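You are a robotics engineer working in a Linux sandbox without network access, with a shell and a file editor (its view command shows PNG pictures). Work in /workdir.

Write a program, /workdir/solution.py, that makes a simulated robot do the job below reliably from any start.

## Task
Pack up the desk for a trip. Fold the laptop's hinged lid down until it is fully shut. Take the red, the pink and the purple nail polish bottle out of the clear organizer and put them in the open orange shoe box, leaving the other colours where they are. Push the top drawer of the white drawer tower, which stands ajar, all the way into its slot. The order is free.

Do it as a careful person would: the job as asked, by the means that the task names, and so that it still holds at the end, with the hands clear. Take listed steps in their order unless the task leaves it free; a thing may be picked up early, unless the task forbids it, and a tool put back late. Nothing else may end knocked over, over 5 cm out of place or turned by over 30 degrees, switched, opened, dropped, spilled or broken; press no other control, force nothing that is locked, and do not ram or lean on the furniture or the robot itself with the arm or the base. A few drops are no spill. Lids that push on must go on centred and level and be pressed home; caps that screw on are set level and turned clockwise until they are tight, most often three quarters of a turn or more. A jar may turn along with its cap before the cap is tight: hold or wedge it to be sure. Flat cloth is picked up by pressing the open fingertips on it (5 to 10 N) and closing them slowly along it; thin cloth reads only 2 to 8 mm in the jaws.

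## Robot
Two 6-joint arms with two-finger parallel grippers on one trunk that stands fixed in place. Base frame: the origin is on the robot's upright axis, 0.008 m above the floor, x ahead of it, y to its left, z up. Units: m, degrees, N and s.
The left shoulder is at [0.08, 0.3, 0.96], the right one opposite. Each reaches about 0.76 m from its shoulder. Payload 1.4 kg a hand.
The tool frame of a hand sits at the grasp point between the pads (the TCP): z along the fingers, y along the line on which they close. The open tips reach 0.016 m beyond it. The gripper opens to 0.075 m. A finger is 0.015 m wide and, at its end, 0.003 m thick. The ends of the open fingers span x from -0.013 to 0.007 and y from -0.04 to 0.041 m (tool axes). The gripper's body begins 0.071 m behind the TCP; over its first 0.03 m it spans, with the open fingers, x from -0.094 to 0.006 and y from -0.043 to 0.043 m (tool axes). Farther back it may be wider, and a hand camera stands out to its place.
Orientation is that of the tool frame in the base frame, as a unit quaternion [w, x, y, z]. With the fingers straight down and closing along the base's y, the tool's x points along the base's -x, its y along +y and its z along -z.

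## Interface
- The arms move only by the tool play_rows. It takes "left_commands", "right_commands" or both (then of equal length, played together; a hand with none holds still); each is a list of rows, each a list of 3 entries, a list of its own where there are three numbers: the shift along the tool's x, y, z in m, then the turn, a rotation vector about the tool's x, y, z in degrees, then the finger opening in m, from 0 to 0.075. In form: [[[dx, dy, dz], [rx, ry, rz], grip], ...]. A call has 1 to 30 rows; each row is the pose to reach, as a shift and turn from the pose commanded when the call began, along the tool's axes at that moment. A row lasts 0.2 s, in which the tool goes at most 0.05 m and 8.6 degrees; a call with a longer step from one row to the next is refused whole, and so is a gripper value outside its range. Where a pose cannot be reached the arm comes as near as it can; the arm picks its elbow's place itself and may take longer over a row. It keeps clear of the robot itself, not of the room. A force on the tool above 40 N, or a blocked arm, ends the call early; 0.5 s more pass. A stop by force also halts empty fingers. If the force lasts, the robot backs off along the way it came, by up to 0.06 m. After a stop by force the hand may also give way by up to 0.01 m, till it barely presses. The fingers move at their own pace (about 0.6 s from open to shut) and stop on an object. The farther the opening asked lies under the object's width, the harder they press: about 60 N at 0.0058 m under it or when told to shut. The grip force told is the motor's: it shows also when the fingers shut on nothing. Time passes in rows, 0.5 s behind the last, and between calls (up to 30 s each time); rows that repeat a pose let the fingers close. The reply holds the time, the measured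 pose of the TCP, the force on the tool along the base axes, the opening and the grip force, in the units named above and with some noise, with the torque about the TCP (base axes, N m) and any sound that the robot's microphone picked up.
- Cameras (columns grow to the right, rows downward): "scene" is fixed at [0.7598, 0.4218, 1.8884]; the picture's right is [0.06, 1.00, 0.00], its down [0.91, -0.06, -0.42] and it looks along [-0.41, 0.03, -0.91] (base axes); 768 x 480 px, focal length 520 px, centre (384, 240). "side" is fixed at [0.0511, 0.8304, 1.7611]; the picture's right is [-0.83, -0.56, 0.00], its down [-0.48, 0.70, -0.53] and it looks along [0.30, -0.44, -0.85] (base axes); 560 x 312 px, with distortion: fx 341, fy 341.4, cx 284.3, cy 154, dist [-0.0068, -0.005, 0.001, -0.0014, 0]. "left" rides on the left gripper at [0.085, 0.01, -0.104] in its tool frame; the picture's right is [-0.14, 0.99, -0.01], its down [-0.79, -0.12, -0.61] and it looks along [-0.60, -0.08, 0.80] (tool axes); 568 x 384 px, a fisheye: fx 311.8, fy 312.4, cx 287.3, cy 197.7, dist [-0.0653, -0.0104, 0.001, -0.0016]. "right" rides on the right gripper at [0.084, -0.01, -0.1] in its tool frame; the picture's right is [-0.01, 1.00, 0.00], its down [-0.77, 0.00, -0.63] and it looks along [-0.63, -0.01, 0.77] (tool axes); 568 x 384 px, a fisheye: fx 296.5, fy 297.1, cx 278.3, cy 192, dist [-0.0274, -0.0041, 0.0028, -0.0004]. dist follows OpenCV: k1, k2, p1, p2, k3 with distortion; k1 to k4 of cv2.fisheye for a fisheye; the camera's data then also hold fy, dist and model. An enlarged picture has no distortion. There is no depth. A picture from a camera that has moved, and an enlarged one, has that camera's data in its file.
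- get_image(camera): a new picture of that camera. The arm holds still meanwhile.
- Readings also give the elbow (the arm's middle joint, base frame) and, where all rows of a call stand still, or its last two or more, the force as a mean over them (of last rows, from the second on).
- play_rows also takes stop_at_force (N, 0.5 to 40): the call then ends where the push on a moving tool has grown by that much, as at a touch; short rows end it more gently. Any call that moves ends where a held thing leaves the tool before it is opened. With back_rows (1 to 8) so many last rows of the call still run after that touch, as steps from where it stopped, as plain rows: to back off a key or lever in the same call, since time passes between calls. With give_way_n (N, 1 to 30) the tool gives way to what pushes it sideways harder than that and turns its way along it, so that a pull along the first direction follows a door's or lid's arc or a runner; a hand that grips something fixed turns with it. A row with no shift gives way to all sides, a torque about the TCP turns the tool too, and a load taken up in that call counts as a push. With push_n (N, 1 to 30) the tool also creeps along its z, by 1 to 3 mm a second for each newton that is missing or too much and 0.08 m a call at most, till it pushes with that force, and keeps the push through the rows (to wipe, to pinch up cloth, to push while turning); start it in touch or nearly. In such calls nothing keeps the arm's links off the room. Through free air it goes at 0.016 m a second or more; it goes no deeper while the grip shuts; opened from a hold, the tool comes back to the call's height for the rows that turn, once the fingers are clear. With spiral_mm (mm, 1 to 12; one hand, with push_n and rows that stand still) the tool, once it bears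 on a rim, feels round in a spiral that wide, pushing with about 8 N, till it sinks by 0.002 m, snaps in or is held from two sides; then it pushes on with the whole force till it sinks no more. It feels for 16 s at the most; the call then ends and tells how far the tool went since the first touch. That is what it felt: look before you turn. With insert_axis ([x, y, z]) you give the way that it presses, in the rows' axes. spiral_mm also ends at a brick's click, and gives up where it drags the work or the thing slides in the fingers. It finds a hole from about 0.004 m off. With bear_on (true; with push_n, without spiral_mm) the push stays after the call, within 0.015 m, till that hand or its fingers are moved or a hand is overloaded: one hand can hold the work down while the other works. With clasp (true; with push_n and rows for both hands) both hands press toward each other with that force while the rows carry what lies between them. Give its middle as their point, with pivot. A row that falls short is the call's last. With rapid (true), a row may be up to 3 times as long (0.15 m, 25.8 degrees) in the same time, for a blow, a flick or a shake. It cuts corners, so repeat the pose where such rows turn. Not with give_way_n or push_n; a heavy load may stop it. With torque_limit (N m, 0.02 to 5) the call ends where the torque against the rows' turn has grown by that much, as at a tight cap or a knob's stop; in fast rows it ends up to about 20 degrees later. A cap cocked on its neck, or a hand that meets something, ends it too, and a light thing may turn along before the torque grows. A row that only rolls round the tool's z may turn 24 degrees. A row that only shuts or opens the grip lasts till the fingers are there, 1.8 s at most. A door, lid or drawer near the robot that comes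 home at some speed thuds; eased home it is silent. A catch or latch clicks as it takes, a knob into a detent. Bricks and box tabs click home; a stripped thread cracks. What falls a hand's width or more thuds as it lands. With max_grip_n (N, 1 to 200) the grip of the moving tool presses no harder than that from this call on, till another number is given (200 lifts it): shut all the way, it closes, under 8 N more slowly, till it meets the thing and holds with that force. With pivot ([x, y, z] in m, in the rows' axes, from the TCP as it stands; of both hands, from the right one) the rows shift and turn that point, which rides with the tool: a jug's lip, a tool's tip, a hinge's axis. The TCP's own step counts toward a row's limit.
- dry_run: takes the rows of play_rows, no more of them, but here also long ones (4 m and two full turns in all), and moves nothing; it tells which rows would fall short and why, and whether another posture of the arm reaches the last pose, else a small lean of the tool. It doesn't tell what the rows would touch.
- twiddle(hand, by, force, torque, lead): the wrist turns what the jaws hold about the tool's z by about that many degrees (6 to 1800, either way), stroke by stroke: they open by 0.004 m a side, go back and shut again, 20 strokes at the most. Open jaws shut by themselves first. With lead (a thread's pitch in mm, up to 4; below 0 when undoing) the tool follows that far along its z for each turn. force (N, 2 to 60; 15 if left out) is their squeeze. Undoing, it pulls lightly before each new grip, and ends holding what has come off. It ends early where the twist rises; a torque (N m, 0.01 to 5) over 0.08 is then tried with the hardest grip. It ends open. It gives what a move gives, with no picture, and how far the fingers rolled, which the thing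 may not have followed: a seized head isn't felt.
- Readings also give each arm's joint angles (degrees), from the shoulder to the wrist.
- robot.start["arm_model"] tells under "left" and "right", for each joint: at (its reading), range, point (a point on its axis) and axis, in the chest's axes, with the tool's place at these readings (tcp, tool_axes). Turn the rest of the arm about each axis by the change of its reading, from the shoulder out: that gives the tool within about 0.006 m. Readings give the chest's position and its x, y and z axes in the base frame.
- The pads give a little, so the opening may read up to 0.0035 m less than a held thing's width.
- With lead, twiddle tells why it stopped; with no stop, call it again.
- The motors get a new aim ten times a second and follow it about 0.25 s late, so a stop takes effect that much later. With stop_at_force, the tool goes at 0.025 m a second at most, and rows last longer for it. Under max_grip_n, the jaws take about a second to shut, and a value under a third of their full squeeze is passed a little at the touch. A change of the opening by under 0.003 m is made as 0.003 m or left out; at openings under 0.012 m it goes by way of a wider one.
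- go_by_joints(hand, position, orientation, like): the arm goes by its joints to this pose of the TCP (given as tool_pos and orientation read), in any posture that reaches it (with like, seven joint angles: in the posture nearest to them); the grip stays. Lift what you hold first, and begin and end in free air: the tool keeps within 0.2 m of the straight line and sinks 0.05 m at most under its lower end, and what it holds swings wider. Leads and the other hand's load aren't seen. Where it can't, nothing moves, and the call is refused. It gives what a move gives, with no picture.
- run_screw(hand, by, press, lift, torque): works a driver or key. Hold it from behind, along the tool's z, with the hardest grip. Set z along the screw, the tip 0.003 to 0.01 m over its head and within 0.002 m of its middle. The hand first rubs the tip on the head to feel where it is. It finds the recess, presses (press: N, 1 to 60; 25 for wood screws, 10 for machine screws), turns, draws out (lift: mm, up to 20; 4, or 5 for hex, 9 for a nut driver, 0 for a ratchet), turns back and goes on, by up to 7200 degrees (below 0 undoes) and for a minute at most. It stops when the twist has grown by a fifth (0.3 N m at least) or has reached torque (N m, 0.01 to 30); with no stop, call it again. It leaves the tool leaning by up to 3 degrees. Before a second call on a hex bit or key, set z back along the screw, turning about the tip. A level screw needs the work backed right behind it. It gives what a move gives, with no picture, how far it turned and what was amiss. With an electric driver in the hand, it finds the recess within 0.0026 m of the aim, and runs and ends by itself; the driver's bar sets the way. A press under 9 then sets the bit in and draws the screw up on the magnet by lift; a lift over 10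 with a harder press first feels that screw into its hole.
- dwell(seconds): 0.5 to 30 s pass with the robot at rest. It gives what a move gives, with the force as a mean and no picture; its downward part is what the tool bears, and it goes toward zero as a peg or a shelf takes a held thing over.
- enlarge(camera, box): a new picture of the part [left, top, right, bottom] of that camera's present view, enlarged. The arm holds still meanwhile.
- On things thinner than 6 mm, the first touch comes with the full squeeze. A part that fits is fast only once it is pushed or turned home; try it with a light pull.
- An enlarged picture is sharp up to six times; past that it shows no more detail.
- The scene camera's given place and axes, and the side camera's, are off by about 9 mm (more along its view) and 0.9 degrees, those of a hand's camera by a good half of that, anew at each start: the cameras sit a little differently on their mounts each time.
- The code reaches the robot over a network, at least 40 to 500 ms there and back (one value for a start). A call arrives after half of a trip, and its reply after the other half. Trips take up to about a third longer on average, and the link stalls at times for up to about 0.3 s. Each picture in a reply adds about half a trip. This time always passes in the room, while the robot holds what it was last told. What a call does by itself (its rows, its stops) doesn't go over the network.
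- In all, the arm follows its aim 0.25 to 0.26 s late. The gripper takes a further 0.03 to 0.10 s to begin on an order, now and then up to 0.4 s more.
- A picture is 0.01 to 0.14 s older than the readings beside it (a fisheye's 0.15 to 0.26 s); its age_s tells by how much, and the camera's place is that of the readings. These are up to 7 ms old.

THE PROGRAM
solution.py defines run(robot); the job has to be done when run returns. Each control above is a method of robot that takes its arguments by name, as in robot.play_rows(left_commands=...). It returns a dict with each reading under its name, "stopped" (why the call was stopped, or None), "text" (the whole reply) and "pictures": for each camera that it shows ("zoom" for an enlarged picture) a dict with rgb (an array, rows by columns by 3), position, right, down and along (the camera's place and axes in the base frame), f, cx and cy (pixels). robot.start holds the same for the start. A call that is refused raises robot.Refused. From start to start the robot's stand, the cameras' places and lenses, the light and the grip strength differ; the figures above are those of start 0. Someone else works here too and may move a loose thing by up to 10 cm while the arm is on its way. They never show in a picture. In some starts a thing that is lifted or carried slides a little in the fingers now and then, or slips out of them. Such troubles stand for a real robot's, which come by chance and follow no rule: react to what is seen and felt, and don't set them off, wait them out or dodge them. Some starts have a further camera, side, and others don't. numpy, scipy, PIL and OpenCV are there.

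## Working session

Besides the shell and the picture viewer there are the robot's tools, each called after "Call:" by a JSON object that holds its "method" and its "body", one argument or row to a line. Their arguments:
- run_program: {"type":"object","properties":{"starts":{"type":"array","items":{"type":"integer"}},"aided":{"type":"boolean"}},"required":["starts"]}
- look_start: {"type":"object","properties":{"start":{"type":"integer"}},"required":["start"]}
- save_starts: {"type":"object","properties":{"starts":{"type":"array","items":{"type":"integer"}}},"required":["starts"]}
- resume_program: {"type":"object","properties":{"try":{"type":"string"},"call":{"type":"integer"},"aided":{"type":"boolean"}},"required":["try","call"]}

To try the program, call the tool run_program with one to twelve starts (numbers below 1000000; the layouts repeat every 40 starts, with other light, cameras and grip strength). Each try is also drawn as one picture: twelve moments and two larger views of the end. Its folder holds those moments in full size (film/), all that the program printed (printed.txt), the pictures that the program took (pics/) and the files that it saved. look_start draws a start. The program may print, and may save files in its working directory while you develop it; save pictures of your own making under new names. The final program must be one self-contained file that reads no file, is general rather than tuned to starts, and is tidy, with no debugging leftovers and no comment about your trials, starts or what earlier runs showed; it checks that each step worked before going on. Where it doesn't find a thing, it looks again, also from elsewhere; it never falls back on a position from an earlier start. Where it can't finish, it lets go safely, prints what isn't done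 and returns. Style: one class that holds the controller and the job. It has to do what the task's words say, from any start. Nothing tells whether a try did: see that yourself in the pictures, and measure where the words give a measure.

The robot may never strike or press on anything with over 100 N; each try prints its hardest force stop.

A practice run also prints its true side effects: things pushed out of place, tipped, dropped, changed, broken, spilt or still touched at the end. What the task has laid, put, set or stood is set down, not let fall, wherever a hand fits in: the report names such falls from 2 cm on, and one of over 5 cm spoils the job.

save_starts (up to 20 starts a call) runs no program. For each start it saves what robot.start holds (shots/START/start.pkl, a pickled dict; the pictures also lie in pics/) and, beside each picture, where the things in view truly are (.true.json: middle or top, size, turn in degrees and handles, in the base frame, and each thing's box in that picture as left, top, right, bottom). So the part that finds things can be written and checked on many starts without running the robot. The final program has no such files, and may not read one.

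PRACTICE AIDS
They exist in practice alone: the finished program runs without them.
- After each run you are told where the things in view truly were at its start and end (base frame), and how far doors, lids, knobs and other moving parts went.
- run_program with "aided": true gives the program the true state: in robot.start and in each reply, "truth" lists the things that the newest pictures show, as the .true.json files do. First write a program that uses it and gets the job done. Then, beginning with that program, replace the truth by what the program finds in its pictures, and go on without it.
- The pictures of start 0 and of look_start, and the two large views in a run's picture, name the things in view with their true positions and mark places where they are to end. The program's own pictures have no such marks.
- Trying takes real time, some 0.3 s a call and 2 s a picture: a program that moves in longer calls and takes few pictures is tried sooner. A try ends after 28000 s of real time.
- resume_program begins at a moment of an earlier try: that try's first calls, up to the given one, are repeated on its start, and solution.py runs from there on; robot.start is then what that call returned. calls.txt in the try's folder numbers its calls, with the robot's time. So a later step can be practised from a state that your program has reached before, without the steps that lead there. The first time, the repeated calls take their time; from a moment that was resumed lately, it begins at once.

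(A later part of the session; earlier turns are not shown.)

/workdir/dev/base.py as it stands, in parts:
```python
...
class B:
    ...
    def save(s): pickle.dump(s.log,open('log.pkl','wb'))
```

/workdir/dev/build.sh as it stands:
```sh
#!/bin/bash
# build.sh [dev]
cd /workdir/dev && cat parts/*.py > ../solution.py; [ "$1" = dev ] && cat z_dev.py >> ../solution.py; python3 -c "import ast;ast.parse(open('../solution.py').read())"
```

Call:
{"method": "run_program", "body": {
  "starts": [246,252,260,268]
}}

```text
start 246: the program ran to its end; ended at 342 s after 209 calls; force stops 0; side effects: none; picture: runs/024_start246/film.png
truly, at the start (base frame, m): laptop lid middle [0.691, 0.359, 0.893], turned to 74.8 degrees (shut 0.0, open 125.0); nail polish bottle middle [0.646, -0.109, 0.797], turned -22.0 degrees; shoe box middle [0.671, 0.069, 0.826], turned 1.0 degrees; nail polish bottle middle [0.642, -0.152, 0.797], turned 36.0 degrees; nail polish bottle middle [0.639, -0.191, 0.797], turned -119.0 degrees; top drawer tower drawer middle [0.567, -0.198, 0.648], slid to 0.05 (shut 0.0, open 0.274); laptop middle [0.608, 0.358, 0.777], turned -89.0 degrees; nail polish bottle middle [0.642, -0.27, 0.797], turned -90.0 degrees; thread spool middle [0.485, -0.266, 0.634], turned -81.0 degrees; nail polish bottle middle [0.642, -0.232, 0.797], turned -90.0 degrees; thread spool middle [0.484, -0.221, 0.634], turned -101.0 degrees; thread spool middle [0.531, -0.265, 0.634], turned -96.0 degrees; thread spool middle [0.479, -0.175, 0.634], turned -103.0 degrees; thread spool middle [0.53, -0.218, 0.634], turned -80.0 degrees; nail polish bottle middle [0.688, -0.272, 0.797], turned -90.0 degrees; thread spool middle [0.533, -0.171,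 0.634], turned -91.0 degrees
truly, at the end (base frame, m): laptop lid middle [0.608, 0.358, 0.789], turned to -0.0 degrees (shut 0.0, open 125.0); nail polish bottle middle [0.617, 0.029, 0.807], turned -21.0 degrees; shoe box middle [0.671, 0.069, 0.826], turned 1.0 degrees; nail polish bottle middle [0.613, 0.109, 0.807], turned 66.0 degrees; nail polish bottle middle [0.586, 0.067, 0.807], turned -97.0 degrees; top drawer tower drawer middle [0.617, -0.197, 0.648], slid to -0.0 (shut 0.0, open 0.274)
truly, parts that move: laptop lid turns from 0 (shut) to 125 (open) degrees: 74.8 at the start, -0 to 74.8 on the way, -0 at the end; top drawer tower drawer slides from 0 (shut) to 274 (open) mm: 50 at the start, -0 to 50 on the way, -0 at the end; desk lamp switch slides from 0 (shut) to 2 (open) mm: -0 at the start, -0 to -0 on the way, -0 at the end; laptop power button slides from 0 (shut) to 2 (open) mm: -0 at the start, -0 to -0 on the way, -0 at the end; second drawer tower drawer slides from 0 (shut) to 274 (open) mm: 0 at the start, 0 to 0 on the way, 0 at the end
t 341.8 475 pics 37

start 252: the program ran to its end; ended at 428 s after 242 calls; force stops 0; side effects: none; picture: runs/024_start252/film.png
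truly, at the start (base frame, m): laptop lid middle [0.727, 0.348, 0.881], turned to 74.8 degrees (shut 0.0, open 125.0); nail polish bottle middle [0.606, -0.109, 0.788], turned 13.0 degrees; shoe box middle [0.679, 0.061, 0.811], turned -4.0 degrees; nail polish bottle middle [0.604, -0.147, 0.788], turned -116.0 degrees; nail polish bottle middle [0.607, -0.2, 0.788], turned -18.0 degrees; top drawer tower drawer middle [0.551, -0.195, 0.636], slid to 0.05 (shut 0.0, open 0.274); nail polish bottle middle [0.612, -0.278, 0.788], turned -89.0 degrees; nail polish bottle middle [0.611, -0.239, 0.788], turned -89.0 degrees; thread spool middle [0.463, -0.255, 0.62], turned -87.0 degrees; laptop middle [0.644, 0.354, 0.765], turned -94.0 degrees; nail polish bottle middle [0.659, -0.278, 0.788], turned -89.0 degrees; thread spool middle [0.454, -0.211, 0.62], turned -98.0 degrees; nail polish bottle middle [0.659, -0.238, 0.788], turned -89.0 degrees; thread spool middle [0.508, -0.258, 0.62], turned -102.0 degrees; nail polish bottle middle [0.658, -0.199, 0.788], turned -89.0 degrees; thread spool middle [0.512, -0.212, 0.62], turned -85.0 degrees
truly, at the end (base frame, m): laptop lid middle [0.644, 0.354, 0.777], turned to -0.0 degrees (shut 0.0, open 125.0); nail polish bottle middle [0.618, 0.027, 0.798], turned 13.0 degrees; shoe box middle [0.679, 0.061, 0.811], turned -4.0 degrees; nail polish bottle middle [0.633, 0.107, 0.798], turned -85.0 degrees; nail polish bottle middle [0.597, 0.066, 0.798], turned -17.0 degrees; top drawer tower drawer middle [0.601, -0.199, 0.636], slid to -0.0 (shut 0.0, open 0.274)
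truly, parts that move: laptop lid turns from 0 (shut) to 125 (open) degrees: 74.8 at the start, -0 to 74.8 on the way, -0 at the end; top drawer tower drawer slides from 0 (shut) to 274 (open) mm: 50 at the start, -0 to 50 on the way, -0 at the end; desk lamp switch slides from 0 (shut) to 2 (open) mm: -0 at the start, -0 to -0 on the way, -0 at the end; laptop power button slides from 0 (shut) to 2 (open) mm: -0 at the start, -0 to -0 on the way, -0 at the end; second drawer tower drawer slides from 0 (shut) to 274 (open) mm: 0 at the start, 0 to 0 on the way, 0 at the end
Could not shut the laptop this time: the laptop's lid is not shut
t 426.7 583 pics 44

start 260: the program ran to its end; ended at 384 s after 199 calls; force stops 0; side effects: none; picture: runs/024_start260/film.png
truly, at the start (base frame, m): laptop lid middle [0.719, 0.371, 0.88], turned to 82.8 degrees (shut 0.0, open 125.0); nail polish bottle middle [0.608, -0.074, 0.782], turned -22.0 degrees; shoe box middle [0.652, 0.086, 0.811], turned -5.0 degrees; nail polish bottle middle [0.604, -0.117, 0.782], turned -157.0 degrees; nail polish bottle middle [0.603, -0.158, 0.782], turned 158.0 degrees; top drawer tower drawer middle [0.519, -0.168, 0.632], slid to 0.05 (shut 0.0, open 0.274); nail polish bottle middle [0.593, -0.237, 0.782], turned -97.0 degrees; nail polish bottle middle [0.598, -0.199, 0.782], turned -97.0 degrees; laptop middle [0.622, 0.38, 0.761], turned -95.0 degrees; nail polish bottle middle [0.637, -0.244, 0.782], turned -97.0 degrees; thread spool middle [0.43, -0.226, 0.617], turned -88.0 degrees; nail polish bottle middle [0.642, -0.205, 0.782], turned -97.0 degrees; thread spool middle [0.475, -0.23, 0.617], turned -103.0 degrees; thread spool middle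 [0.434, -0.182, 0.617], turned -108.0 degrees; thread spool middle [0.48, -0.184, 0.617], turned -86.0 degrees; nail polish bottle middle [0.647, -0.167, 0.782], turned -97.0 degrees
truly, at the end (base frame, m): laptop lid middle [0.622, 0.38, 0.773], turned to -0.0 degrees (shut 0.0, open 125.0); nail polish bottle middle [0.578, 0.057, 0.792], turned -23.0 degrees; shoe box middle [0.652, 0.086, 0.811], turned -5.0 degrees; nail polish bottle middle [0.593, 0.134, 0.792], turned -156.0 degrees; nail polish bottle middle [0.552, 0.096, 0.792], turned 166.0 degrees; top drawer tower drawer middle [0.569, -0.172, 0.632], slid to -0.0 (shut 0.0, open 0.274)
truly, parts that move: laptop lid turns from 0 (shut) to 125 (open) degrees: 82.8 at the start, -0 to 82.8 on the way, -0 at the end; top drawer tower drawer slides from 0 (shut) to 274 (open) mm: 50 at the start, -0 to 50 on the way, -0 at the end; desk lamp switch slides from 0 (shut) to 2 (open) mm: -0 at the start, -0 to -0 on the way, -0 at the end; laptop power button slides from 0 (shut) to 2 (open) mm: -0 at the start, -0 to -0 on the way, -0 at the end; second drawer tower drawer slides from 0 (shut) to 274 (open) mm: 0 at the start, 0 to 0 on the way, 0 at the end
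t 382.5 517 pics 37

start 268: the program ran to its end; ended at 238 s after 141 calls; force stops 1, the hardest at 40 N; side effects: none; picture: runs/024_start268/film.png
truly, at the start (base frame, m): laptop lid middle [0.309, 0.729, 0.894], turned to 83.4 degrees (shut 0.0, open 125.0); nail polish bottle middle [0.571, 0.342, 0.796], turned -96.0 degrees; shoe box middle [0.478, 0.49, 0.826], turned 44.0 degrees; nail polish bottle middle [0.6, 0.315, 0.796], turned -177.0 degrees; nail polish bottle middle [0.629, 0.291, 0.796], turned -137.0 degrees; top drawer tower drawer middle [0.582, 0.223, 0.646], slid to 0.05 (shut 0.0, open 0.274); laptop middle [0.237, 0.661, 0.775], turned -46.0 degrees; rent card middle [-0.051, 0.974, 0.768], turned 42.0 degrees
truly, at the end (base frame, m): laptop lid middle [0.237, 0.66, 0.787], turned to -0.0 degrees (shut 0.0, open 125.0); nail polish bottle middle [0.472, 0.426, 0.806], turned -103.0 degrees; shoe box middle [0.478, 0.49, 0.826], turned 44.0 degrees; nail polish bottle middle [0.413, 0.488, 0.806], turned -169.0 degrees; nail polish bottle middle [0.419, 0.432, 0.806], turned -122.0 degrees; top drawer tower drawer middle [0.618, 0.258, 0.646], slid to 0.0 (shut 0.0, open 0.274); nail polish bottle middle [0.651, 0.257, 0.796], turned -49.0 degrees
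truly, parts that move: laptop lid turns from 0 (shut) to 125 (open) degrees: 83.4 at the start, -0 to 83.4 on the way, -0 at the end; top drawer tower drawer slides from 0 (shut) to 274 (open) mm: 50 at the start, -0 to 50 on the way, 0 at the end; second drawer tower drawer slides from 0 (shut) to 274 (open) mm: 0 at the start, 0 to 0 on the way, 0 at the end; desk lamp switch slides from 0 (shut) to 2 (open) mm: -0 at the start, -0 to -0 on the way, -0 at the end
t 237.7 330 pics 28
```

```bash
cd /workdir && W=150 dev/sm 024_start252 "> shut_laptop" 56; echo ======; dev/lg runs/024_start268/log.txt | grep -n -B22 -A4 "stopped" | cut -c1-170
```

```text
 7.2 > shut_laptop
 7.2 route left [-.04 .494 .3  30 ] gap .05 at 13 obst 37
 13.5 l 10 [-.042 .489 .302] [-1 30 ] F [-4 -1 -3] g .075 
 13.5 pic 3 left 
 13.5 fit {fingers: .99} left mount:[ .002 .003 .007 .004 -.075]
 13.5 adopt fingers True [.989] 
 13.5 fit {box: .98, furniture: .82} left:[.006 - .008 .079 3.125 2.095] S[1 1]
 13.5 adopt laptop True [1 1 1 1] [.262 .556 .105 74.949]
 18.2 l 2 [-.036 .489 .31] [-3 27 1] F [-3 -1 -2] g .0 
 18.2 route left [.195 .516 .284 .105 55 ] gap .023 at 14 obst 37
 21.5 l 11 [.194 .519 .285] [ 55 ] F [-8 -2 -2] g .0 
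 21.5 pic 4 left 
 21.5 fit {box: .48, furniture: .05, laptop: 1.0} left:[.01 -.004 -.001 .184 3.642 1.666] S[1 1] laptop:[.262 .555 .186 74.749]
 23.9 l 4 [.22 .517 .25] [1 55 -] F [3 1 1] g .0 
 25.1 l 2 [.219 .516 .253] [ 55 -] F [-4 -1 -2] g .0 
 26.4 l 3 [.223 .515 .243] [ 56 ] F [8 1 2] g .0 
 26.4 > push_home left
 27.6 l 2 [.223 .515 .243] [ 56 ] F [1 -1 -1] g .0 
 29.1 l 4 [.218 .516 .244] [ 55 ] F [2 - ] g .0 
 30.3 l 2 [.218 .516 .244] [ 55 ] F [9 1 5] g .0 
 31.8 l 4 [.217 .517 .243] [ 54 ] F [10 1 4] g .0 
 33.2 l 3 [.215 .518 .241] [ 54 ] F [11 1 5] g .0 
 34.7 l 4 [.207 .518 .237] [ 52 ] F [2  3] g .0 
 36.1 l 3 [.189 .518 .229] [1 46 ] F [9 1 4] g .0 
 37.6 l 4 [.169 .518 .218] [ 42 ] F [13 1 8] g .0 
 39.0 l 3 [.146 .517 .202] [ 37 ] F [1 -2 2] g .0 
 40.3 l 3 [.141 .518 .198] [ 35 1] F [10 1 8] g .0 
 41.5 l 2 [.137 .518 .196] [ 34 1] F [3 -2 5] g .0 
 42.6 l 2 [.13 .516 .189] [ 32 ] F [7  6] g .0 
 44.0 l 3 [.116 .514 .172] [ 29 -] F [11 - 8] g .0 
 45.3 l 3 [.1 .513 .154] [- 29 ] F [10 1 9] g .0 
 46.7 l 3 [.094 .513 .137] [- 30 ] F [9  10] g .0 
 48.0 l 3 [.09 .513 .127] [- 30 ] F [3 -1 9] g .0 
 49.2 l 2 [.079 .512 .116] [- 27 -] F [5 -1 10] g .0 
 50.5 l 3 [.065 .511 .091] [- 25 -] F [3 -1 11] g .0 
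 51.9 l 3 [.062 .51 .069] [- 23 -] F [-5 -2 11] g .0 
 53.0 l 2 [.061 .511 .059] [- 23 -] F [- -1 12] g .0 
 54.2 l 2 [.061 .511 .053] [- 23 -] F [- -1 11] g .0 
 55.7 l 4 [.058 .511 .039] [- 22 -] F [ -1 12] g .0 
 57.3 l 4 [.058 .51 .037] [- 22 -] F [4  16] g .0 
 58.8 l 4 [.055 .51 .035] [- 22 -] F [6 - 18] g .0 
 62.0 l 12 [.06 .509 .043] [-1 23 -] F [-5 -1 1] g .0 
 62.0 < push_home left False 60.7s
 64.5 l 8 [.039 .508 .193] [-1 21 -1] F [-1 -1 -2] g .0 
 64.5 pic 5 left 
 64.5 fit {box: .99, furniture: .68} left:[.007 -.003 .007 -.044 3.326 2.134] S[1 1]
 64.5 adopt laptop False [.33 .313 .302 .299] [.262 .555 .186 5]
 64.5 !! shut_laptop RuntimeError("the laptops lid is not shut")
 64.5 > withdraw
 64.5 route left [-.192 .339 .277 -27.019 21.659 .885] gap .05 at 18 obst 39
 69.6 l 13 [-.189 .34 .28] [-27 23 1] F [3 - ] g .0 
 69.6 > survey
 69.6 pic 6 scene 
 69.6 adopt box True [.701] [.21 .264 .105 .943]
 69.6 pic 7 scene [347, 228, 605, 480]
 69.6 adopt organizer True [1 .949] [.22 .003 5.409 .168 .22]
======
63- 63.3 > shut_drawer
64- 63.3 route left [-.097 .015 .116 -15 10 ] n 42 gap .032 at 41 obst 44 of 45 .4s
65- 71.4 l 27 [-.095 .022 .123] [-15 11 ] F [-1 5 -1] g .0 
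66- 72.9 l 2 [-.096 .021 .122] [-15 11 ] F [-1 4 -1] g .0745 
67- 72.9 pic 7 left 
68- 72.9 fit {box: .93, furniture: .98} left:[.013 .009 .002 .901 .427 2.94] box:[.21 .265 .425 1.011] S[1 1]
69- 72.9 adopt drawer True [.909 .909 .909 .364] [.048]
70- 76.3 l 2 [-.089 .024 .124] [-16 10 2] F [2 -4 ] g .0 
71- 76.3 route left [-.116 .015 -.127 -15 55 ] n 30 gap .02 at 29 obst 44 of 45 .3s
72- 80.9 l 18 [-.117 .013 -.128] [-15 54 -] F [- 1 4] g .0 
73- 82.6 l 5 [-.089 .014 -.126] [-15 56 -] F [-  2] g .0 
74- 82.6 > push_home left
75- 83.6 l 2 [-.087 .014 -.126] [-15 56 -] F [-4 -1 2] g .0 
76- 84.7 l 2 [-.087 .014 -.126] [-15 56 -] F [-3 1 3] g .0 
77- 85.9 l 3 [-.085 .014 -.126] [-15 56 ] F [-6 2 2] g .0 
78- 87.2 l 3 [-.084 .015 -.126] [-15 56 ] F [-10 1 4] g .0 
79- 88.5 l 3 [-.081 .016 -.126] [-15 56 ] F [-13 1 1] g .0 
80- 89.5 l 2 [-.073 .016 -.126] [-15 57 1] F [-12 - 1] g .0 
81- 90.8 l 3 [-.062 .016 -.126] [-14 57 ] F [-12 - -] g .0 
82- 92.1 l 3 [-.051 .016 -.126] [-14 57 ] F [-12 - 1] g .0 
83- 93.2 l 2 [-.043 .016 -.126] [-14 56 ] F [-13 1 1] g .0 
84- 94.2 l 2 [-.037 .016 -.126] [-14 56 ] F [-12 -2 -2] g .0 
85: 95.5 l 3 [-.036 .014 -.129] [-15 55 -1] F [ -1 -3] g .0 stopped in row 3 (left hand): the force on the tool passed its limit at 40 N (the readings are from after the 
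86- 96.5 l 2 [-.037 .012 -.129] [-15 55 -1] F [-1 2 4] g .0 
87- 96.5 < push_home left True 22.9s
88- 98.2 l 5 [-.096 .012 -.134] [-15 55 -1] F [1 2 1] g .0 
89- 98.2 route left [-.097 .015 .116 -15 10 ] n 26 gap .018 at 0 obst 6 of 45 .3s
```

```bash
cd /workdir/dev && ./build.sh && cd .. && cp solution.py dev/final_025.py && diff dev/final_023.py solution.py; grep -nE "open\(|pickle|truth|imwrite|imread|import " solution.py; awk 'length>100' solution.py | wc -l; python -m pyflakes solution.py 2>&1 | head
```

```text
56a57,58
> HAND_GAZE = (-0.6, 0.0, 0.8)
> HAND_FIELD = 30  # degrees from the gaze that are surely in the picture
1138a1141,1142
>         facing = (unit(place - eyes) * (poses_of(stances)[:, :3, :3] @ HAND_GAZE)).sum(1)
>         dislike += np.clip((np.degrees(np.arccos(facing)) - HAND_FIELD) / 6, 0, 2)
1430c1434
<         seen_by = None
---
>         seen_by = set()
1435,1436c1439,1441
<             if hand != seen_by:
<                 self.confirm(seen_by := hand, name)
---
>             if hand not in seen_by:
>                 self.confirm(hand, name)
>                 seen_by.add(hand)
1440c1445
<             seen_by = None
---
>             seen_by.clear()
10:import collections
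11:import contextlib
12:import functools
13:import itertools
15:import cv2
16:import numpy as np
17:from scipy.spatial.transform import Rotation
0
python3.13: No module named pyflakes
```

Call:
{"method": "run_program", "body": {
  "starts": [321,322,323,328,331,339,341,342,343,346,347,350]
}}

```text
start 321: the program ran to its end; ended at 237 s after 139 calls; force stops 0; side effects: none; picture: runs/025_start321/film.png
truly, at the start (base frame, m): laptop lid middle [0.358, 0.726, 0.881], turned to 67.7 degrees (shut 0.0, open 125.0); nail polish bottle middle [0.611, 0.303, 0.788], turned 173.0 degrees; shoe box middle [0.537, 0.497, 0.82], turned 40.0 degrees; nail polish bottle middle [0.647, 0.286, 0.788], turned -164.0 degrees; nail polish bottle middle [0.679, 0.259, 0.788], turned -73.0 degrees; top drawer tower drawer middle [0.625, 0.225, 0.64], slid to 0.05 (shut 0.0, open 0.274); laptop middle [0.305, 0.681, 0.769], turned -50.0 degrees; rent card middle [0.037, 1.011, 0.762], turned 38.0 degrees
truly, at the end (base frame, m): laptop lid middle [0.305, 0.681, 0.781], turned to -0.0 degrees (shut 0.0, open 125.0); nail polish bottle middle [0.511, 0.422, 0.798], turned -164.0 degrees; shoe box middle [0.537, 0.497, 0.82], turned 40.0 degrees; nail polish bottle middle [0.46, 0.486, 0.798], turned -119.0 degrees; nail polish bottle middle [0.476, 0.446, 0.798], turned -36.0 degrees; top drawer tower drawer middle [0.664, 0.257, 0.64], slid to -0.0 (shut 0.0, open 0.274)
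truly, parts that move: laptop lid turns from 0 (shut) to 125 (open) degrees: 67.7 at the start, -0 to 67.7 on the way, -0 at the end; top drawer tower drawer slides from 0 (shut) to 274 (open) mm: 50 at the start, -0 to 50 on the way, -0 at the end

start 322: the program ran to its end; ended at 284 s after 146 calls; force stops 0; side effects: none; picture: runs/025_start322/film.png
truly, at the start (base frame, m): laptop lid middle [0.344, 0.776, 0.889], turned to 77.4 degrees (shut 0.0, open 125.0); nail polish bottle middle [0.578, 0.346, 0.794], turned 164.0 degrees; shoe box middle [0.507, 0.534, 0.821], turned 40.0 degrees; nail polish bottle middle [0.612, 0.323, 0.794], turned 100.0 degrees; nail polish bottle middle [0.64, 0.295, 0.794], turned -92.0 degrees; top drawer tower drawer middle [0.593, 0.261, 0.643], slid to 0.05 (shut 0.0, open 0.274); nail polish bottle middle [0.611, 0.379, 0.794], turned -39.0 degrees; nail polish bottle middle [0.641, 0.354, 0.794], turned -39.0 degrees; thread spool middle [0.484, 0.262, 0.626], turned -43.0 degrees; nail polish bottle middle [0.67, 0.271, 0.794], turned -39.0 degrees; thread spool middle [0.51, 0.224, 0.626], turned -64.0 degrees; nail polish bottle middle [0.671, 0.329, 0.794], turned -39.0 degrees; make-up organizer middle [0.682, 0.336, 0.778], turned -39.0 degrees; thread spool middle [0.571, 0.337, 0.626], turned -47.0 degrees; thread spool middle [0.543, 0.191, 0.626], turned -63.0 degrees; nail polish bottle middle [0.699, 0.307, 0.794], turned -39.0 degrees
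truly, at the end (base frame, m): laptop lid middle [0.276, 0.72, 0.784], turned to -0.0 degrees (shut 0.0, open 125.0); nail polish bottle middle [0.494, 0.473, 0.804], turned -174.0 degrees; shoe box middle [0.507, 0.534, 0.821], turned 40.0 degrees; nail polish bottle middle [0.447, 0.535, 0.804], turned 108.0 degrees; nail polish bottle middle [0.448, 0.486, 0.804], turned -31.0 degrees; top drawer tower drawer middle [0.632, 0.293, 0.643], slid to -0.0 (shut 0.0, open 0.274)
truly, parts that move: laptop lid turns from 0 (shut) to 125 (open) degrees: 77.4 at the start, -0 to 77.4 on the way, -0 at the end; top drawer tower drawer slides from 0 (shut) to 274 (open) mm: 50 at the start, -0 to 50 on the way, -0 at the end; desk lamp switch slides from 0 (shut) to 2 (open) mm: -0 at the start, -0 to -0 on the way, -0 at the end; second drawer tower drawer slides from 0 (shut) to 274 (open) mm: 0 at the start, 0 to 0 on the way, 0 at the end

start 323: the program ran to its end; ended at 269 s after 147 calls; force stops 0; side effects: none; picture: runs/025_start323/film.png
truly, at the start (base frame, m): laptop lid middle [0.228, 0.715, 0.871], turned to 65.2 degrees (shut 0.0, open 125.0); nail polish bottle middle [0.554, 0.393, 0.783], turned 137.0 degrees; shoe box middle [0.438, 0.515, 0.81], turned 48.0 degrees; nail polish bottle middle [0.573, 0.358, 0.783], turned 31.0 degrees; nail polish bottle middle [0.601, 0.331, 0.783], turned -70.0 degrees; top drawer tower drawer middle [0.562, 0.257, 0.632], slid to 0.05 (shut 0.0, open 0.274); laptop middle [0.184, 0.666, 0.761], turned -42.0 degrees; rent card middle [-0.126, 0.957, 0.754], turned 46.0 degrees
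truly, at the end (base frame, m): laptop lid middle [0.184, 0.666, 0.773], turned to -0.0 degrees (shut 0.0, open 125.0); nail polish bottle middle [0.425, 0.439, 0.793], turned 136.0 degrees; shoe box middle [0.438, 0.515, 0.81], turned 48.0 degrees; nail polish bottle middle [0.367, 0.492, 0.793], turned 53.0 degrees; nail polish bottle middle [0.374, 0.441, 0.793], turned -55.0 degrees; top drawer tower drawer middle [0.596, 0.294, 0.632], slid to -0.0 (shut 0.0, open 0.274); nail polish bottle middle [0.625, 0.3, 0.783], turned -52.0 degrees; nail polish bottle middle [0.648, 0.271, 0.783], turned -52.0 degrees
truly, parts that move: laptop lid turns from 0 (shut) to 125 (open) degrees: 65.2 at the start, -0 to 65.2 on the way, -0 at the end; top drawer tower drawer slides from 0 (shut) to 274 (open) mm: 50 at the start, -0 to 50 on the way, -0 at the end; second drawer tower drawer slides from 0 (shut) to 274 (open) mm: 0 at the start, 0 to 0 on the way, 0 at the end; desk lamp switch slides from 0 (shut) to 2 (open) mm: -0 at the start, -0 to -0 on the way, -0 at the end

start 328: the program ran to its end; ended at 230 s after 152 calls; force stops 0; side effects: none; picture: runs/025_start328/film.png
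truly, at the start (base frame, m): laptop lid middle [0.216, 0.759, 0.883], turned to 83.2 degrees (shut 0.0, open 125.0); nail polish bottle middle [0.534, 0.386, 0.783], turned -145.0 degrees; shoe box middle [0.415, 0.544, 0.819], turned 51.0 degrees; nail polish bottle middle [0.571, 0.37, 0.783], turned -56.0 degrees; nail polish bottle middle [0.597, 0.344, 0.783], turned -93.0 degrees; top drawer tower drawer middle [0.552, 0.293, 0.635], slid to 0.05 (shut 0.0, open 0.274); nail polish bottle middle [0.564, 0.428, 0.783], turned -37.0 degrees; nail polish bottle middle [0.596, 0.404, 0.783], turned -37.0 degrees; nail polish bottle middle [0.628, 0.321, 0.783], turned -37.0 degrees; nail polish bottle middle [0.628, 0.38, 0.783], turned -37.0 degrees; thread spool middle [0.438, 0.269, 0.621], turned -40.0 degrees; nail polish bottle middle [0.657, 0.299, 0.783], turned -37.0 degrees; make-up organizer middle [0.639, 0.388, 0.771], turned -37.0 degrees; thread spool middle [0.478, 0.241, 0.621], turned -53.0 degrees; nail polish bottle middle [0.657, 0.358, 0.783], turned -37.0 degrees; thread spool middle [0.507, 0.351, 0.621], turned -60.0 degrees
truly, at the end (base frame, m): laptop lid middle [0.154, 0.683, 0.776], turned to -0.0 degrees (shut 0.0, open 125.0); nail polish bottle middle [0.41, 0.468, 0.793], turned -160.0 degrees; shoe box middle [0.415, 0.544, 0.819], turned 51.0 degrees; nail polish bottle middle [0.343, 0.52, 0.793], turned -41.0 degrees; nail polish bottle middle [0.38, 0.439, 0.793], turned -32.0 degrees; top drawer tower drawer middle [0.584, 0.332, 0.635], slid to -0.0 (shut 0.0, open 0.274); left wardrobe door middle [-0.039, -0.765, 1.136], turned to 0.0 degrees (shut 0.0, open 108.0)
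truly, parts that move: laptop lid turns from 0 (shut) to 125 (open) degrees: 83.2 at the start, -0 to 83.2 on the way, -0 at the end; top drawer tower drawer slides from 0 (shut) to 274 (open) mm: 50 at the start, -0 to 50 on the way, -0 at the end; left wardrobe door turns from 0 (shut) to 108 (open) degrees: 0 at the start, 0 to 0 on the way, 0 at the end; second drawer tower drawer slides from 0 (shut) to 274 (open) mm: 0 at the start, 0 to 0 on the way, 0 at the end; desk lamp switch slides from 0 (shut) to 2 (open) mm: -0 at the start, -0 to -0 on the way, -0 at the end

start 331: the program ran to its end; ended at 402 s after 244 calls; force stops 0; side effects: none; picture: runs/025_start331/film.png
truly, at the start (base frame, m): laptop lid middle [0.717, 0.438, 0.89], turned to 79.0 degrees (shut 0.0, open 125.0); nail polish bottle middle [0.681, -0.025, 0.794], turned 69.0 degrees; shoe box middle [0.713, 0.146, 0.818], turned 6.0 degrees; nail polish bottle middle [0.698, -0.068, 0.794], turned -138.0 degrees; nail polish bottle middle [0.69, -0.107, 0.794], turned 134.0 degrees; top drawer tower drawer middle [0.632, -0.128, 0.643], slid to 0.05 (shut 0.0, open 0.274); thread spool middle [0.556, -0.202, 0.627], turned -76.0 degrees; thread spool middle [0.551, -0.158, 0.627], turned -97.0 degrees; nail polish bottle middle [0.698, -0.196, 0.794], turned -87.0 degrees; thread spool middle [0.601, -0.198, 0.627], turned -92.0 degrees; nail polish bottle middle [0.695, -0.155, 0.794], turned -87.0 degrees; thread spool middle [0.542, -0.113, 0.627], turned -98.0 degrees; thread spool middle [0.596, -0.151, 0.627], turned -75.0 degrees; nail polish bottle middle [0.746, -0.194, 0.794], turned -87.0 degrees; laptop middle [0.627, 0.429, 0.772], turned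 -84.0 degrees; thread spool middle [0.596, -0.104, 0.627], turned -86.0 degrees
truly, at the end (base frame, m): laptop lid middle [0.627, 0.429, 0.784], turned to -0.0 degrees (shut 0.0, open 125.0); nail polish bottle middle [0.674, 0.144, 0.803], turned 91.0 degrees; shoe box middle [0.713, 0.146, 0.818], turned 6.0 degrees; nail polish bottle middle [0.66, 0.18, 0.803], turned -108.0 degrees; nail polish bottle middle [0.632, 0.139, 0.803], turned 144.0 degrees; top drawer tower drawer middle [0.682, -0.123, 0.643], slid to -0.0 (shut 0.0, open 0.274)
truly, parts that move: laptop lid turns from 0 (shut) to 125 (open) degrees: 79 at the start, -0 to 79 on the way, -0 at the end; top drawer tower drawer slides from 0 (shut) to 274 (open) mm: 50 at the start, -0 to 50 on the way, -0 at the end; desk lamp switch slides from 0 (shut) to 2 (open) mm: -0 at the start, -0 to -0 on the way, -0 at the end; laptop power button slides from 0 (shut) to 2 (open) mm: -0 at the start, -0 to -0 on the way, -0 at the end; second drawer tower drawer slides from 0 (shut) to 274 (open) mm: 0 at the start, 0 to 0 on the way, 0 at the end
Could not put the purple bottle in the box this time: stopped in row 9 (right hand): the held thing left the tool; the commanded pose is now the measured one

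start 339: the program ran to its end; ended at 334 s after 208 calls; force stops 0; side effects: none; picture: runs/025_start339/film.png
truly, at the start (base frame, m): laptop lid middle [0.648, 0.416, 0.868], turned to 64.9 degrees (shut 0.0, open 125.0); nail polish bottle middle [0.631, -0.061, 0.782], turned -130.0 degrees; shoe box middle [0.667, 0.127, 0.808], turned 5.0 degrees; nail polish bottle middle [0.633, -0.104, 0.782], turned -27.0 degrees; nail polish bottle middle [0.648, -0.144, 0.782], turned 105.0 degrees; top drawer tower drawer middle [0.583, -0.147, 0.629], slid to 0.05 (shut 0.0, open 0.274); nail polish bottle middle [0.663, -0.219, 0.782], turned -78.0 degrees; thread spool middle [0.506, -0.22, 0.615], turned -77.0 degrees; nail polish bottle middle [0.656, -0.183, 0.782], turned -78.0 degrees; thread spool middle [0.501, -0.176, 0.615], turned -97.0 degrees; thread spool middle [0.551, -0.216, 0.615], turned -92.0 degrees; thread spool middle [0.493, -0.13, 0.615], turned -99.0 degrees; thread spool middle [0.547, -0.17, 0.615], turned -76.0 degrees; nail polish bottle middle [0.707, -0.212, 0.782], turned -78.0 degrees; nail polish bottle middle [0.699, -0.174, 0.782], turned -78.0 degrees; nail polish bottle middle [0.692, -0.138, 0.782], turned -78.0 degrees
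truly, at the end (base frame, m): laptop lid middle [0.583, 0.41, 0.77], turned to -0.0 degrees (shut 0.0, open 125.0); nail polish bottle middle [0.607, 0.081, 0.792], turned -123.0 degrees; shoe box middle [0.667, 0.127, 0.808], turned 5.0 degrees; nail polish bottle middle [0.602, 0.161, 0.792], turned -19.0 degrees; nail polish bottle middle [0.568, 0.118, 0.792], turned 111.0 degrees; top drawer tower drawer middle [0.632, -0.142, 0.629], slid to -0.0 (shut 0.0, open 0.274)
truly, parts that move: laptop lid turns from 0 (shut) to 125 (open) degrees: 64.9 at the start, -0 to 64.9 on the way, -0 at the end; top drawer tower drawer slides from 0 (shut) to 274 (open) mm: 50 at the start, -0 to 50 on the way, -0 at the end; desk lamp switch slides from 0 (shut) to 2 (open) mm: -0 at the start, -0 to -0 on the way, -0 at the end; second drawer tower drawer slides from 0 (shut) to 274 (open) mm: 0 at the start, 0 to 0 on the way, 0 at the end

start 341: the program ran to its end; ended at 273 s after 141 calls; force stops 0; side effects: none; picture: runs/025_start341/film.png
truly, at the start (base frame, m): laptop lid middle [0.306, 0.71, 0.884], turned to 68.4 degrees (shut 0.0, open 125.0); nail polish bottle middle [0.607, 0.318, 0.792], turned 29.0 degrees; shoe box middle [0.5, 0.495, 0.824], turned 45.0 degrees; nail polish bottle middle [0.641, 0.299, 0.792], turned -169.0 degrees; nail polish bottle middle [0.67, 0.277, 0.792], turned -7.0 degrees; top drawer tower drawer middle [0.609, 0.23, 0.642], slid to 0.05 (shut 0.0, open 0.274); laptop middle [0.255, 0.66, 0.771], turned -45.0 degrees; rent card middle [-0.038, 0.969, 0.764], turned 43.0 degrees
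truly, at the end (base frame, m): laptop lid middle [0.255, 0.66, 0.783], turned to -0.0 degrees (shut 0.0, open 125.0); nail polish bottle middle [0.478, 0.415, 0.802], turned 14.0 degrees; shoe box middle [0.5, 0.495, 0.824], turned 45.0 degrees; nail polish bottle middle [0.433, 0.485, 0.802], turned -118.0 degrees; nail polish bottle middle [0.441, 0.434, 0.802], turned 22.0 degrees; top drawer tower drawer middle [0.645, 0.265, 0.642], slid to -0.0 (shut 0.0, open 0.274)
truly, parts that move: laptop lid turns from 0 (shut) to 125 (open) degrees: 68.4 at the start, -0 to 68.4 on the way, -0 at the end; top drawer tower drawer slides from 0 (shut) to 274 (open) mm: 50 at the start, -0 to 50 on the way, -0 at the end

start 342: the program ran to its end; ended at 277 s after 141 calls; force stops 0; side effects: none; picture: runs/025_start342/film.png
truly, at the start (base frame, m): laptop lid middle [0.317, 0.707, 0.869], turned to 65.0 degrees (shut 0.0, open 125.0); nail polish bottle middle [0.603, 0.349, 0.78], turned -123.0 degrees; shoe box middle [0.513, 0.493, 0.805], turned 44.0 degrees; nail polish bottle middle [0.632, 0.318, 0.78], turned -1.0 degrees; nail polish bottle middle [0.671, 0.282, 0.78], turned 171.0 degrees; top drawer tower drawer middle [0.619, 0.227, 0.63], slid to 0.05 (shut 0.0, open 0.274); laptop middle [0.27, 0.662, 0.759], turned -46.0 degrees; rent card middle [-0.019, 0.974, 0.752], turned 42.0 degrees
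truly, at the end (base frame, m): laptop lid middle [0.27, 0.662, 0.771], turned to -0.0 degrees (shut 0.0, open 125.0); nail polish bottle middle [0.508, 0.426, 0.79], turned -138.0 degrees; shoe box middle [0.513, 0.493, 0.805], turned 44.0 degrees; nail polish bottle middle [0.461, 0.498, 0.79], turned 6.0 degrees; nail polish bottle middle [0.464, 0.443, 0.79], turned 179.0 degrees; top drawer tower drawer middle [0.655, 0.262, 0.63], slid to -0.0 (shut 0.0, open 0.274)
truly, parts that move: laptop lid turns from 0 (shut) to 125 (open) degrees: 65 at the start, -0 to 65 on the way, -0 at the end; top drawer tower drawer slides from 0 (shut) to 274 (open) mm: 50 at the start, -0 to 50 on the way, -0 at the end; desk lamp switch slides from 0 (shut) to 2 (open) mm: -0 at the start, -0 to -0 on the way, -0 at the end

start 343: the program ran to its end; ended at 247 s after 150 calls; force stops 0; side effects: none; picture: runs/025_start343/film.png
truly, at the start (base frame, m): laptop lid middle [0.315, 0.723, 0.885], turned to 65.2 degrees (shut 0.0, open 125.0); nail polish bottle middle [0.578, 0.346, 0.795], turned -146.0 degrees; shoe box middle [0.501, 0.5, 0.824], turned 41.0 degrees; nail polish bottle middle [0.615, 0.303, 0.795], turned 168.0 degrees; nail polish bottle middle [0.643, 0.276, 0.795], turned -170.0 degrees; top drawer tower drawer middle [0.595, 0.229, 0.645], slid to 0.05 (shut 0.0, open 0.274); laptop middle [0.266, 0.679, 0.774], turned -49.0 degrees; rent card middle [-0.008, 1.004, 0.767], turned 39.0 degrees
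truly, at the end (base frame, m): laptop lid middle [0.266, 0.679, 0.786], turned to -0.0 degrees (shut 0.0, open 125.0); nail polish bottle middle [0.492, 0.437, 0.805], turned -156.0 degrees; shoe box middle [0.501, 0.5, 0.824], turned 41.0 degrees; nail polish bottle middle [0.428, 0.491, 0.805], turned 169.0 degrees; nail polish bottle middle [0.431, 0.438, 0.805], turned -110.0 degrees; top drawer tower drawer middle [0.632, 0.262, 0.645], slid to -0.0 (shut 0.0, open 0.274)
truly, parts that move: laptop lid turns from 0 (shut) to 125 (open) degrees: 65.2 at the start, -0 to 65.2 on the way, -0 at the end; top drawer tower drawer slides from 0 (shut) to 274 (open) mm: 50 at the start, -0 to 50 on the way, -0 at the end; second drawer tower drawer slides from 0 (shut) to 274 (open) mm: 0 at the start, 0 to 0 on the way, 0 at the end; desk lamp switch slides from 0 (shut) to 2 (open) mm: -0 at the start, -0 to -0 on the way, -0 at the end

start 346: the program ran to its end; ended at 323 s after 176 calls; force stops 0; side effects: none; picture: runs/025_start346/film.png
truly, at the start (base frame, m): laptop lid middle [0.326, 0.754, 0.875], turned to 64.7 degrees (shut 0.0, open 125.0); nail polish bottle middle [0.591, 0.359, 0.784], turned 78.0 degrees; shoe box middle [0.517, 0.536, 0.811], turned 42.0 degrees; nail polish bottle middle [0.631, 0.334, 0.784], turned -166.0 degrees; nail polish bottle middle [0.66, 0.309, 0.784], turned -12.0 degrees; top drawer tower drawer middle [0.615, 0.267, 0.636], slid to 0.05 (shut 0.0, open 0.274); nail polish bottle middle [0.631, 0.398, 0.784], turned -41.0 degrees; thread spool middle [0.505, 0.263, 0.62], turned -41.0 degrees; nail polish bottle middle [0.663, 0.37, 0.784], turned -41.0 degrees; thread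 spool middle [0.534, 0.226, 0.62], turned -61.0 degrees; nail polish bottle middle [0.69, 0.282, 0.784], turned -41.0 degrees; nail polish bottle middle [0.694, 0.344, 0.784], turned -41.0 degrees; thread spool middle [0.579, 0.33, 0.62], turned -68.0 degrees; thread spool middle [0.568, 0.195, 0.62], turned -60.0 degrees; make-up organizer middle [0.705, 0.351, 0.771], turned -41.0 degrees; nail polish bottle middle [0.719, 0.258, 0.784], turned -41.0 degrees
truly, at the end (base frame, m): laptop lid middle [0.278, 0.711, 0.777], turned to -0.0 degrees (shut 0.0, open 125.0); nail polish bottle middle [0.515, 0.478, 0.794], turned 55.0 degrees; shoe box middle [0.517, 0.536, 0.811], turned 42.0 degrees; nail polish bottle middle [0.455, 0.479, 0.794], turned -164.0 degrees; nail polish bottle middle [0.459, 0.531, 0.794], turned 47.0 degrees; top drawer tower drawer middle [0.652, 0.301, 0.636], slid to -0.0 (shut 0.0, open 0.274)
truly, parts that move: laptop lid turns from 0 (shut) to 125 (open) degrees: 64.7 at the start, -0 to 64.7 on the way, -0 at the end; top drawer tower drawer slides from 0 (shut) to 274 (open) mm: 50 at the start, -0 to 50 on the way, -0 at the end; second drawer tower drawer slides from 0 (shut) to 274 (open) mm: 0 at the start, 0 to 0 on the way, 0 at the end; desk lamp switch slides from 0 (shut) to 2 (open) mm: -0 at the start, -0 to -0 on the way, -0 at the end
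Could not put the pink bottle in the box this time: stopped in row 7 (left hand): the held thing left the tool; the commanded pose is now the measured one

start 347: the program ran to its end; ended at 301 s after 172 calls; force stops 0; side effects: none; picture: runs/025_start347/film.png
truly, at the start (base frame, m): laptop lid middle [0.248, 0.782, 0.88], turned to 83.4 degrees (shut 0.0, open 125.0); nail polish bottle middle [0.538, 0.406, 0.781], turned 105.0 degrees; shoe box middle [0.44, 0.561, 0.811], turned 49.0 degrees; nail polish bottle middle [0.573, 0.38, 0.781], turned -89.0 degrees; nail polish bottle middle [0.608, 0.356, 0.781], turned 89.0 degrees; top drawer tower drawer middle [0.57, 0.306, 0.632], slid to 0.05 (shut 0.0, open 0.274); nail polish bottle middle [0.567, 0.439, 0.781], turned -35.0 degrees; nail polish bottle middle [0.602, 0.415, 0.781], turned -35.0 degrees; nail polish bottle middle [0.642, 0.333, 0.781], turned -35.0 degrees; thread spool middle [0.461, 0.289, 0.617], turned -34.0 degrees; nail polish bottle middle [0.636, 0.392, 0.781], turned -35.0 degrees; thread spool middle [0.494, 0.255, 0.617], turned -54.0 degrees; make-up organizer middle [0.647, 0.399, 0.769], turned -35.0 degrees; nail polish bottle middle [0.674, 0.311, 0.781], turned -35.0 degrees; nail polish bottle middle [0.668, 0.37, 0.781], turned -35.0 degrees; thread spool middle [0.531, 0.228, 0.617], turned -53.0 degrees
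truly, at the end (base frame, m): laptop lid middle [0.183, 0.707, 0.773], turned to -0.0 degrees (shut 0.0, open 125.0); nail polish bottle middle [0.43, 0.486, 0.791], turned 98.0 degrees; shoe box middle [0.44, 0.561, 0.811], turned 49.0 degrees; nail polish bottle middle [0.373, 0.545, 0.791], turned -91.0 degrees; nail polish bottle middle [0.375, 0.486, 0.791], turned 81.0 degrees; top drawer tower drawer middle [0.602, 0.344, 0.632], slid to -0.0 (shut 0.0, open 0.274); left wardrobe door middle [-0.054, -0.734, 1.133], turned to 0.0 degrees (shut 0.0, open 108.0)
truly, parts that move: laptop lid turns from 0 (shut) to 125 (open) degrees: 83.4 at the start, -0 to 83.4 on the way, -0 at the end; top drawer tower drawer slides from 0 (shut) to 274 (open) mm: 50 at the start, -0 to 50 on the way, -0 at the end; left wardrobe door turns from 0 (shut) to 108 (open) degrees: 0 at the start, 0 to 0 on the way, 0 at the end; second drawer tower drawer slides from 0 (shut) to 274 (open) mm: 0 at the start, 0 to 0 on the way, 0 at the end; desk lamp switch slides from 0 (shut) to 2 (open) mm: -0 at the start, -0 to -0 on the way, -0 at the end
Could not shut the drawer this time: the drawer is not home

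start 350: the program ran to its end; ended at 228 s after 142 calls; force stops 0; side effects: none; picture: runs/025_start350/film.png
truly, at the start (base frame, m): laptop lid middle [0.248, 0.741, 0.884], turned to 70.4 degrees (shut 0.0, open 125.0); nail polish bottle middle [0.558, 0.385, 0.791], turned 152.0 degrees; shoe box middle [0.452, 0.535, 0.816], turned 48.0 degrees; nail polish bottle middle [0.59, 0.358, 0.791], turned 139.0 degrees; nail polish bottle middle [0.619, 0.336, 0.791], turned 71.0 degrees; top drawer tower drawer middle [0.577, 0.277, 0.642], slid to 0.05 (shut 0.0, open 0.274); nail polish bottle middle [0.589, 0.42, 0.791], turned -37.0 degrees; nail polish bottle middle [0.62, 0.397, 0.791], turned -37.0 degrees; nail polish bottle middle [0.649, 0.314, 0.791], turned -37.0 degrees; thread spool middle [0.468, 0.263, 0.625], turned -35.0 degrees; nail polish bottle middle [0.65, 0.374, 0.791], turned -37.0 degrees; thread spool middle [0.5, 0.229, 0.625], turned -56.0 degrees; thread spool middle [0.535, 0.337, 0.625], turned -63.0 degrees; nail polish bottle middle [0.677, 0.293, 0.791], turned -37.0 degrees; make-up organizer middle [0.661, 0.382, 0.778], turned -37.0 degrees; nail polish bottle middle [0.678, 0.353, 0.791], turned -37.0 degrees
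truly, at the end (base frame, m): laptop lid middle [0.198, 0.686, 0.783], turned to -0.0 degrees (shut 0.0, open 125.0); nail polish bottle middle [0.452, 0.471, 0.801], turned 136.0 degrees; shoe box middle [0.452, 0.535, 0.816], turned 48.0 degrees; nail polish bottle middle [0.389, 0.532, 0.801], turned 155.0 degrees; nail polish bottle middle [0.401, 0.477, 0.801], turned 130.0 degrees; top drawer tower drawer middle [0.61, 0.315, 0.642], slid to -0.0 (shut 0.0, open 0.274)
truly, parts that move: laptop lid turns from 0 (shut) to 125 (open) degrees: 70.4 at the start, -0 to 70.4 on the way, -0 at the end; top drawer tower drawer slides from 0 (shut) to 274 (open) mm: 50 at the start, -0 to 50 on the way, -0 at the end; desk lamp switch slides from 0 (shut) to 2 (open) mm: -0 at the start, -0 to -0 on the way, -0 at the end
```

```bash
cd /workdir && cmp solution.py runs/025_start350/solution.py && echo same && python - <<'E'
from PIL import Image, ImageDraw
import glob
S=[321,322,323,328,331,339,341,342,343,346,347,350]
W,H=420,400
o=Image.new('RGB',(W*4,H*3))
for i,s in enumerate(S):
    fs=sorted(glob.glob(f'runs/025_start{s}/pics/*.png'))
    z=[f for k,f in enumerate(fs) if 'zoom' in f and 'scene' in fs[k-1]][-1]
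    im=Image.open(z).convert('RGB'); im.thumbnail((W,H)); ImageDraw.Draw(im).text((4,4),f'{s} {z[-12:]}',fill='blue'); o.paste(im,((i%4)*W,(i//4)*H))
o.save('dev/ends_025.png')
E
for s in 331 346 347; do ls runs/025_start$s/pics | grep png | sed 's/.png//' | tr '\n' ' '; echo; done
```

```text
same
000_left 000_right 000_scene 000_side 004_scene 005_zoom 008_left 012_left 052_left 056_left 086_left 089_left 092_left 097_left 109_left 112_left 124_left 128_right 132_right 139_right 150_right 155_right 165_left 168_left 170_left 182_left 184_left 193_left 198_right 201_right 207_right 216_scene 217_zoom 220_right 224_right 229_right 236_right 239_right 252_left 258_left 261_left 269_left 271_left 280_left 282_scene 283_zoom 
000_left 000_right 000_scene 000_side 004_scene 005_zoom 008_left 012_left 043_left 047_left 048_scene 074_left 075_scene 077_left 082_left 088_left 100_left 102_left 112_left 115_left 119_left 124_left 133_scene 134_zoom 137_left 141_left 142_scene 147_left 148_scene 160_left 161_scene 163_left 172_left 175_left 179_left 185_left 193_left 196_left 204_left 207_scene 208_zoom 
000_left 000_right 000_scene 000_side 004_scene 005_zoom 008_left 012_left 013_scene 048_left 052_left 053_scene 078_left 079_scene 081_scene 082_zoom 084_left 090_left 097_left 105_left 107_left 117_left 119_left 123_left 130_left 138_left 140_left 150_left 153_left 157_left 162_left 171_left 173_left 182_left 185_left 201_left 204_scene 205_zoom 
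```

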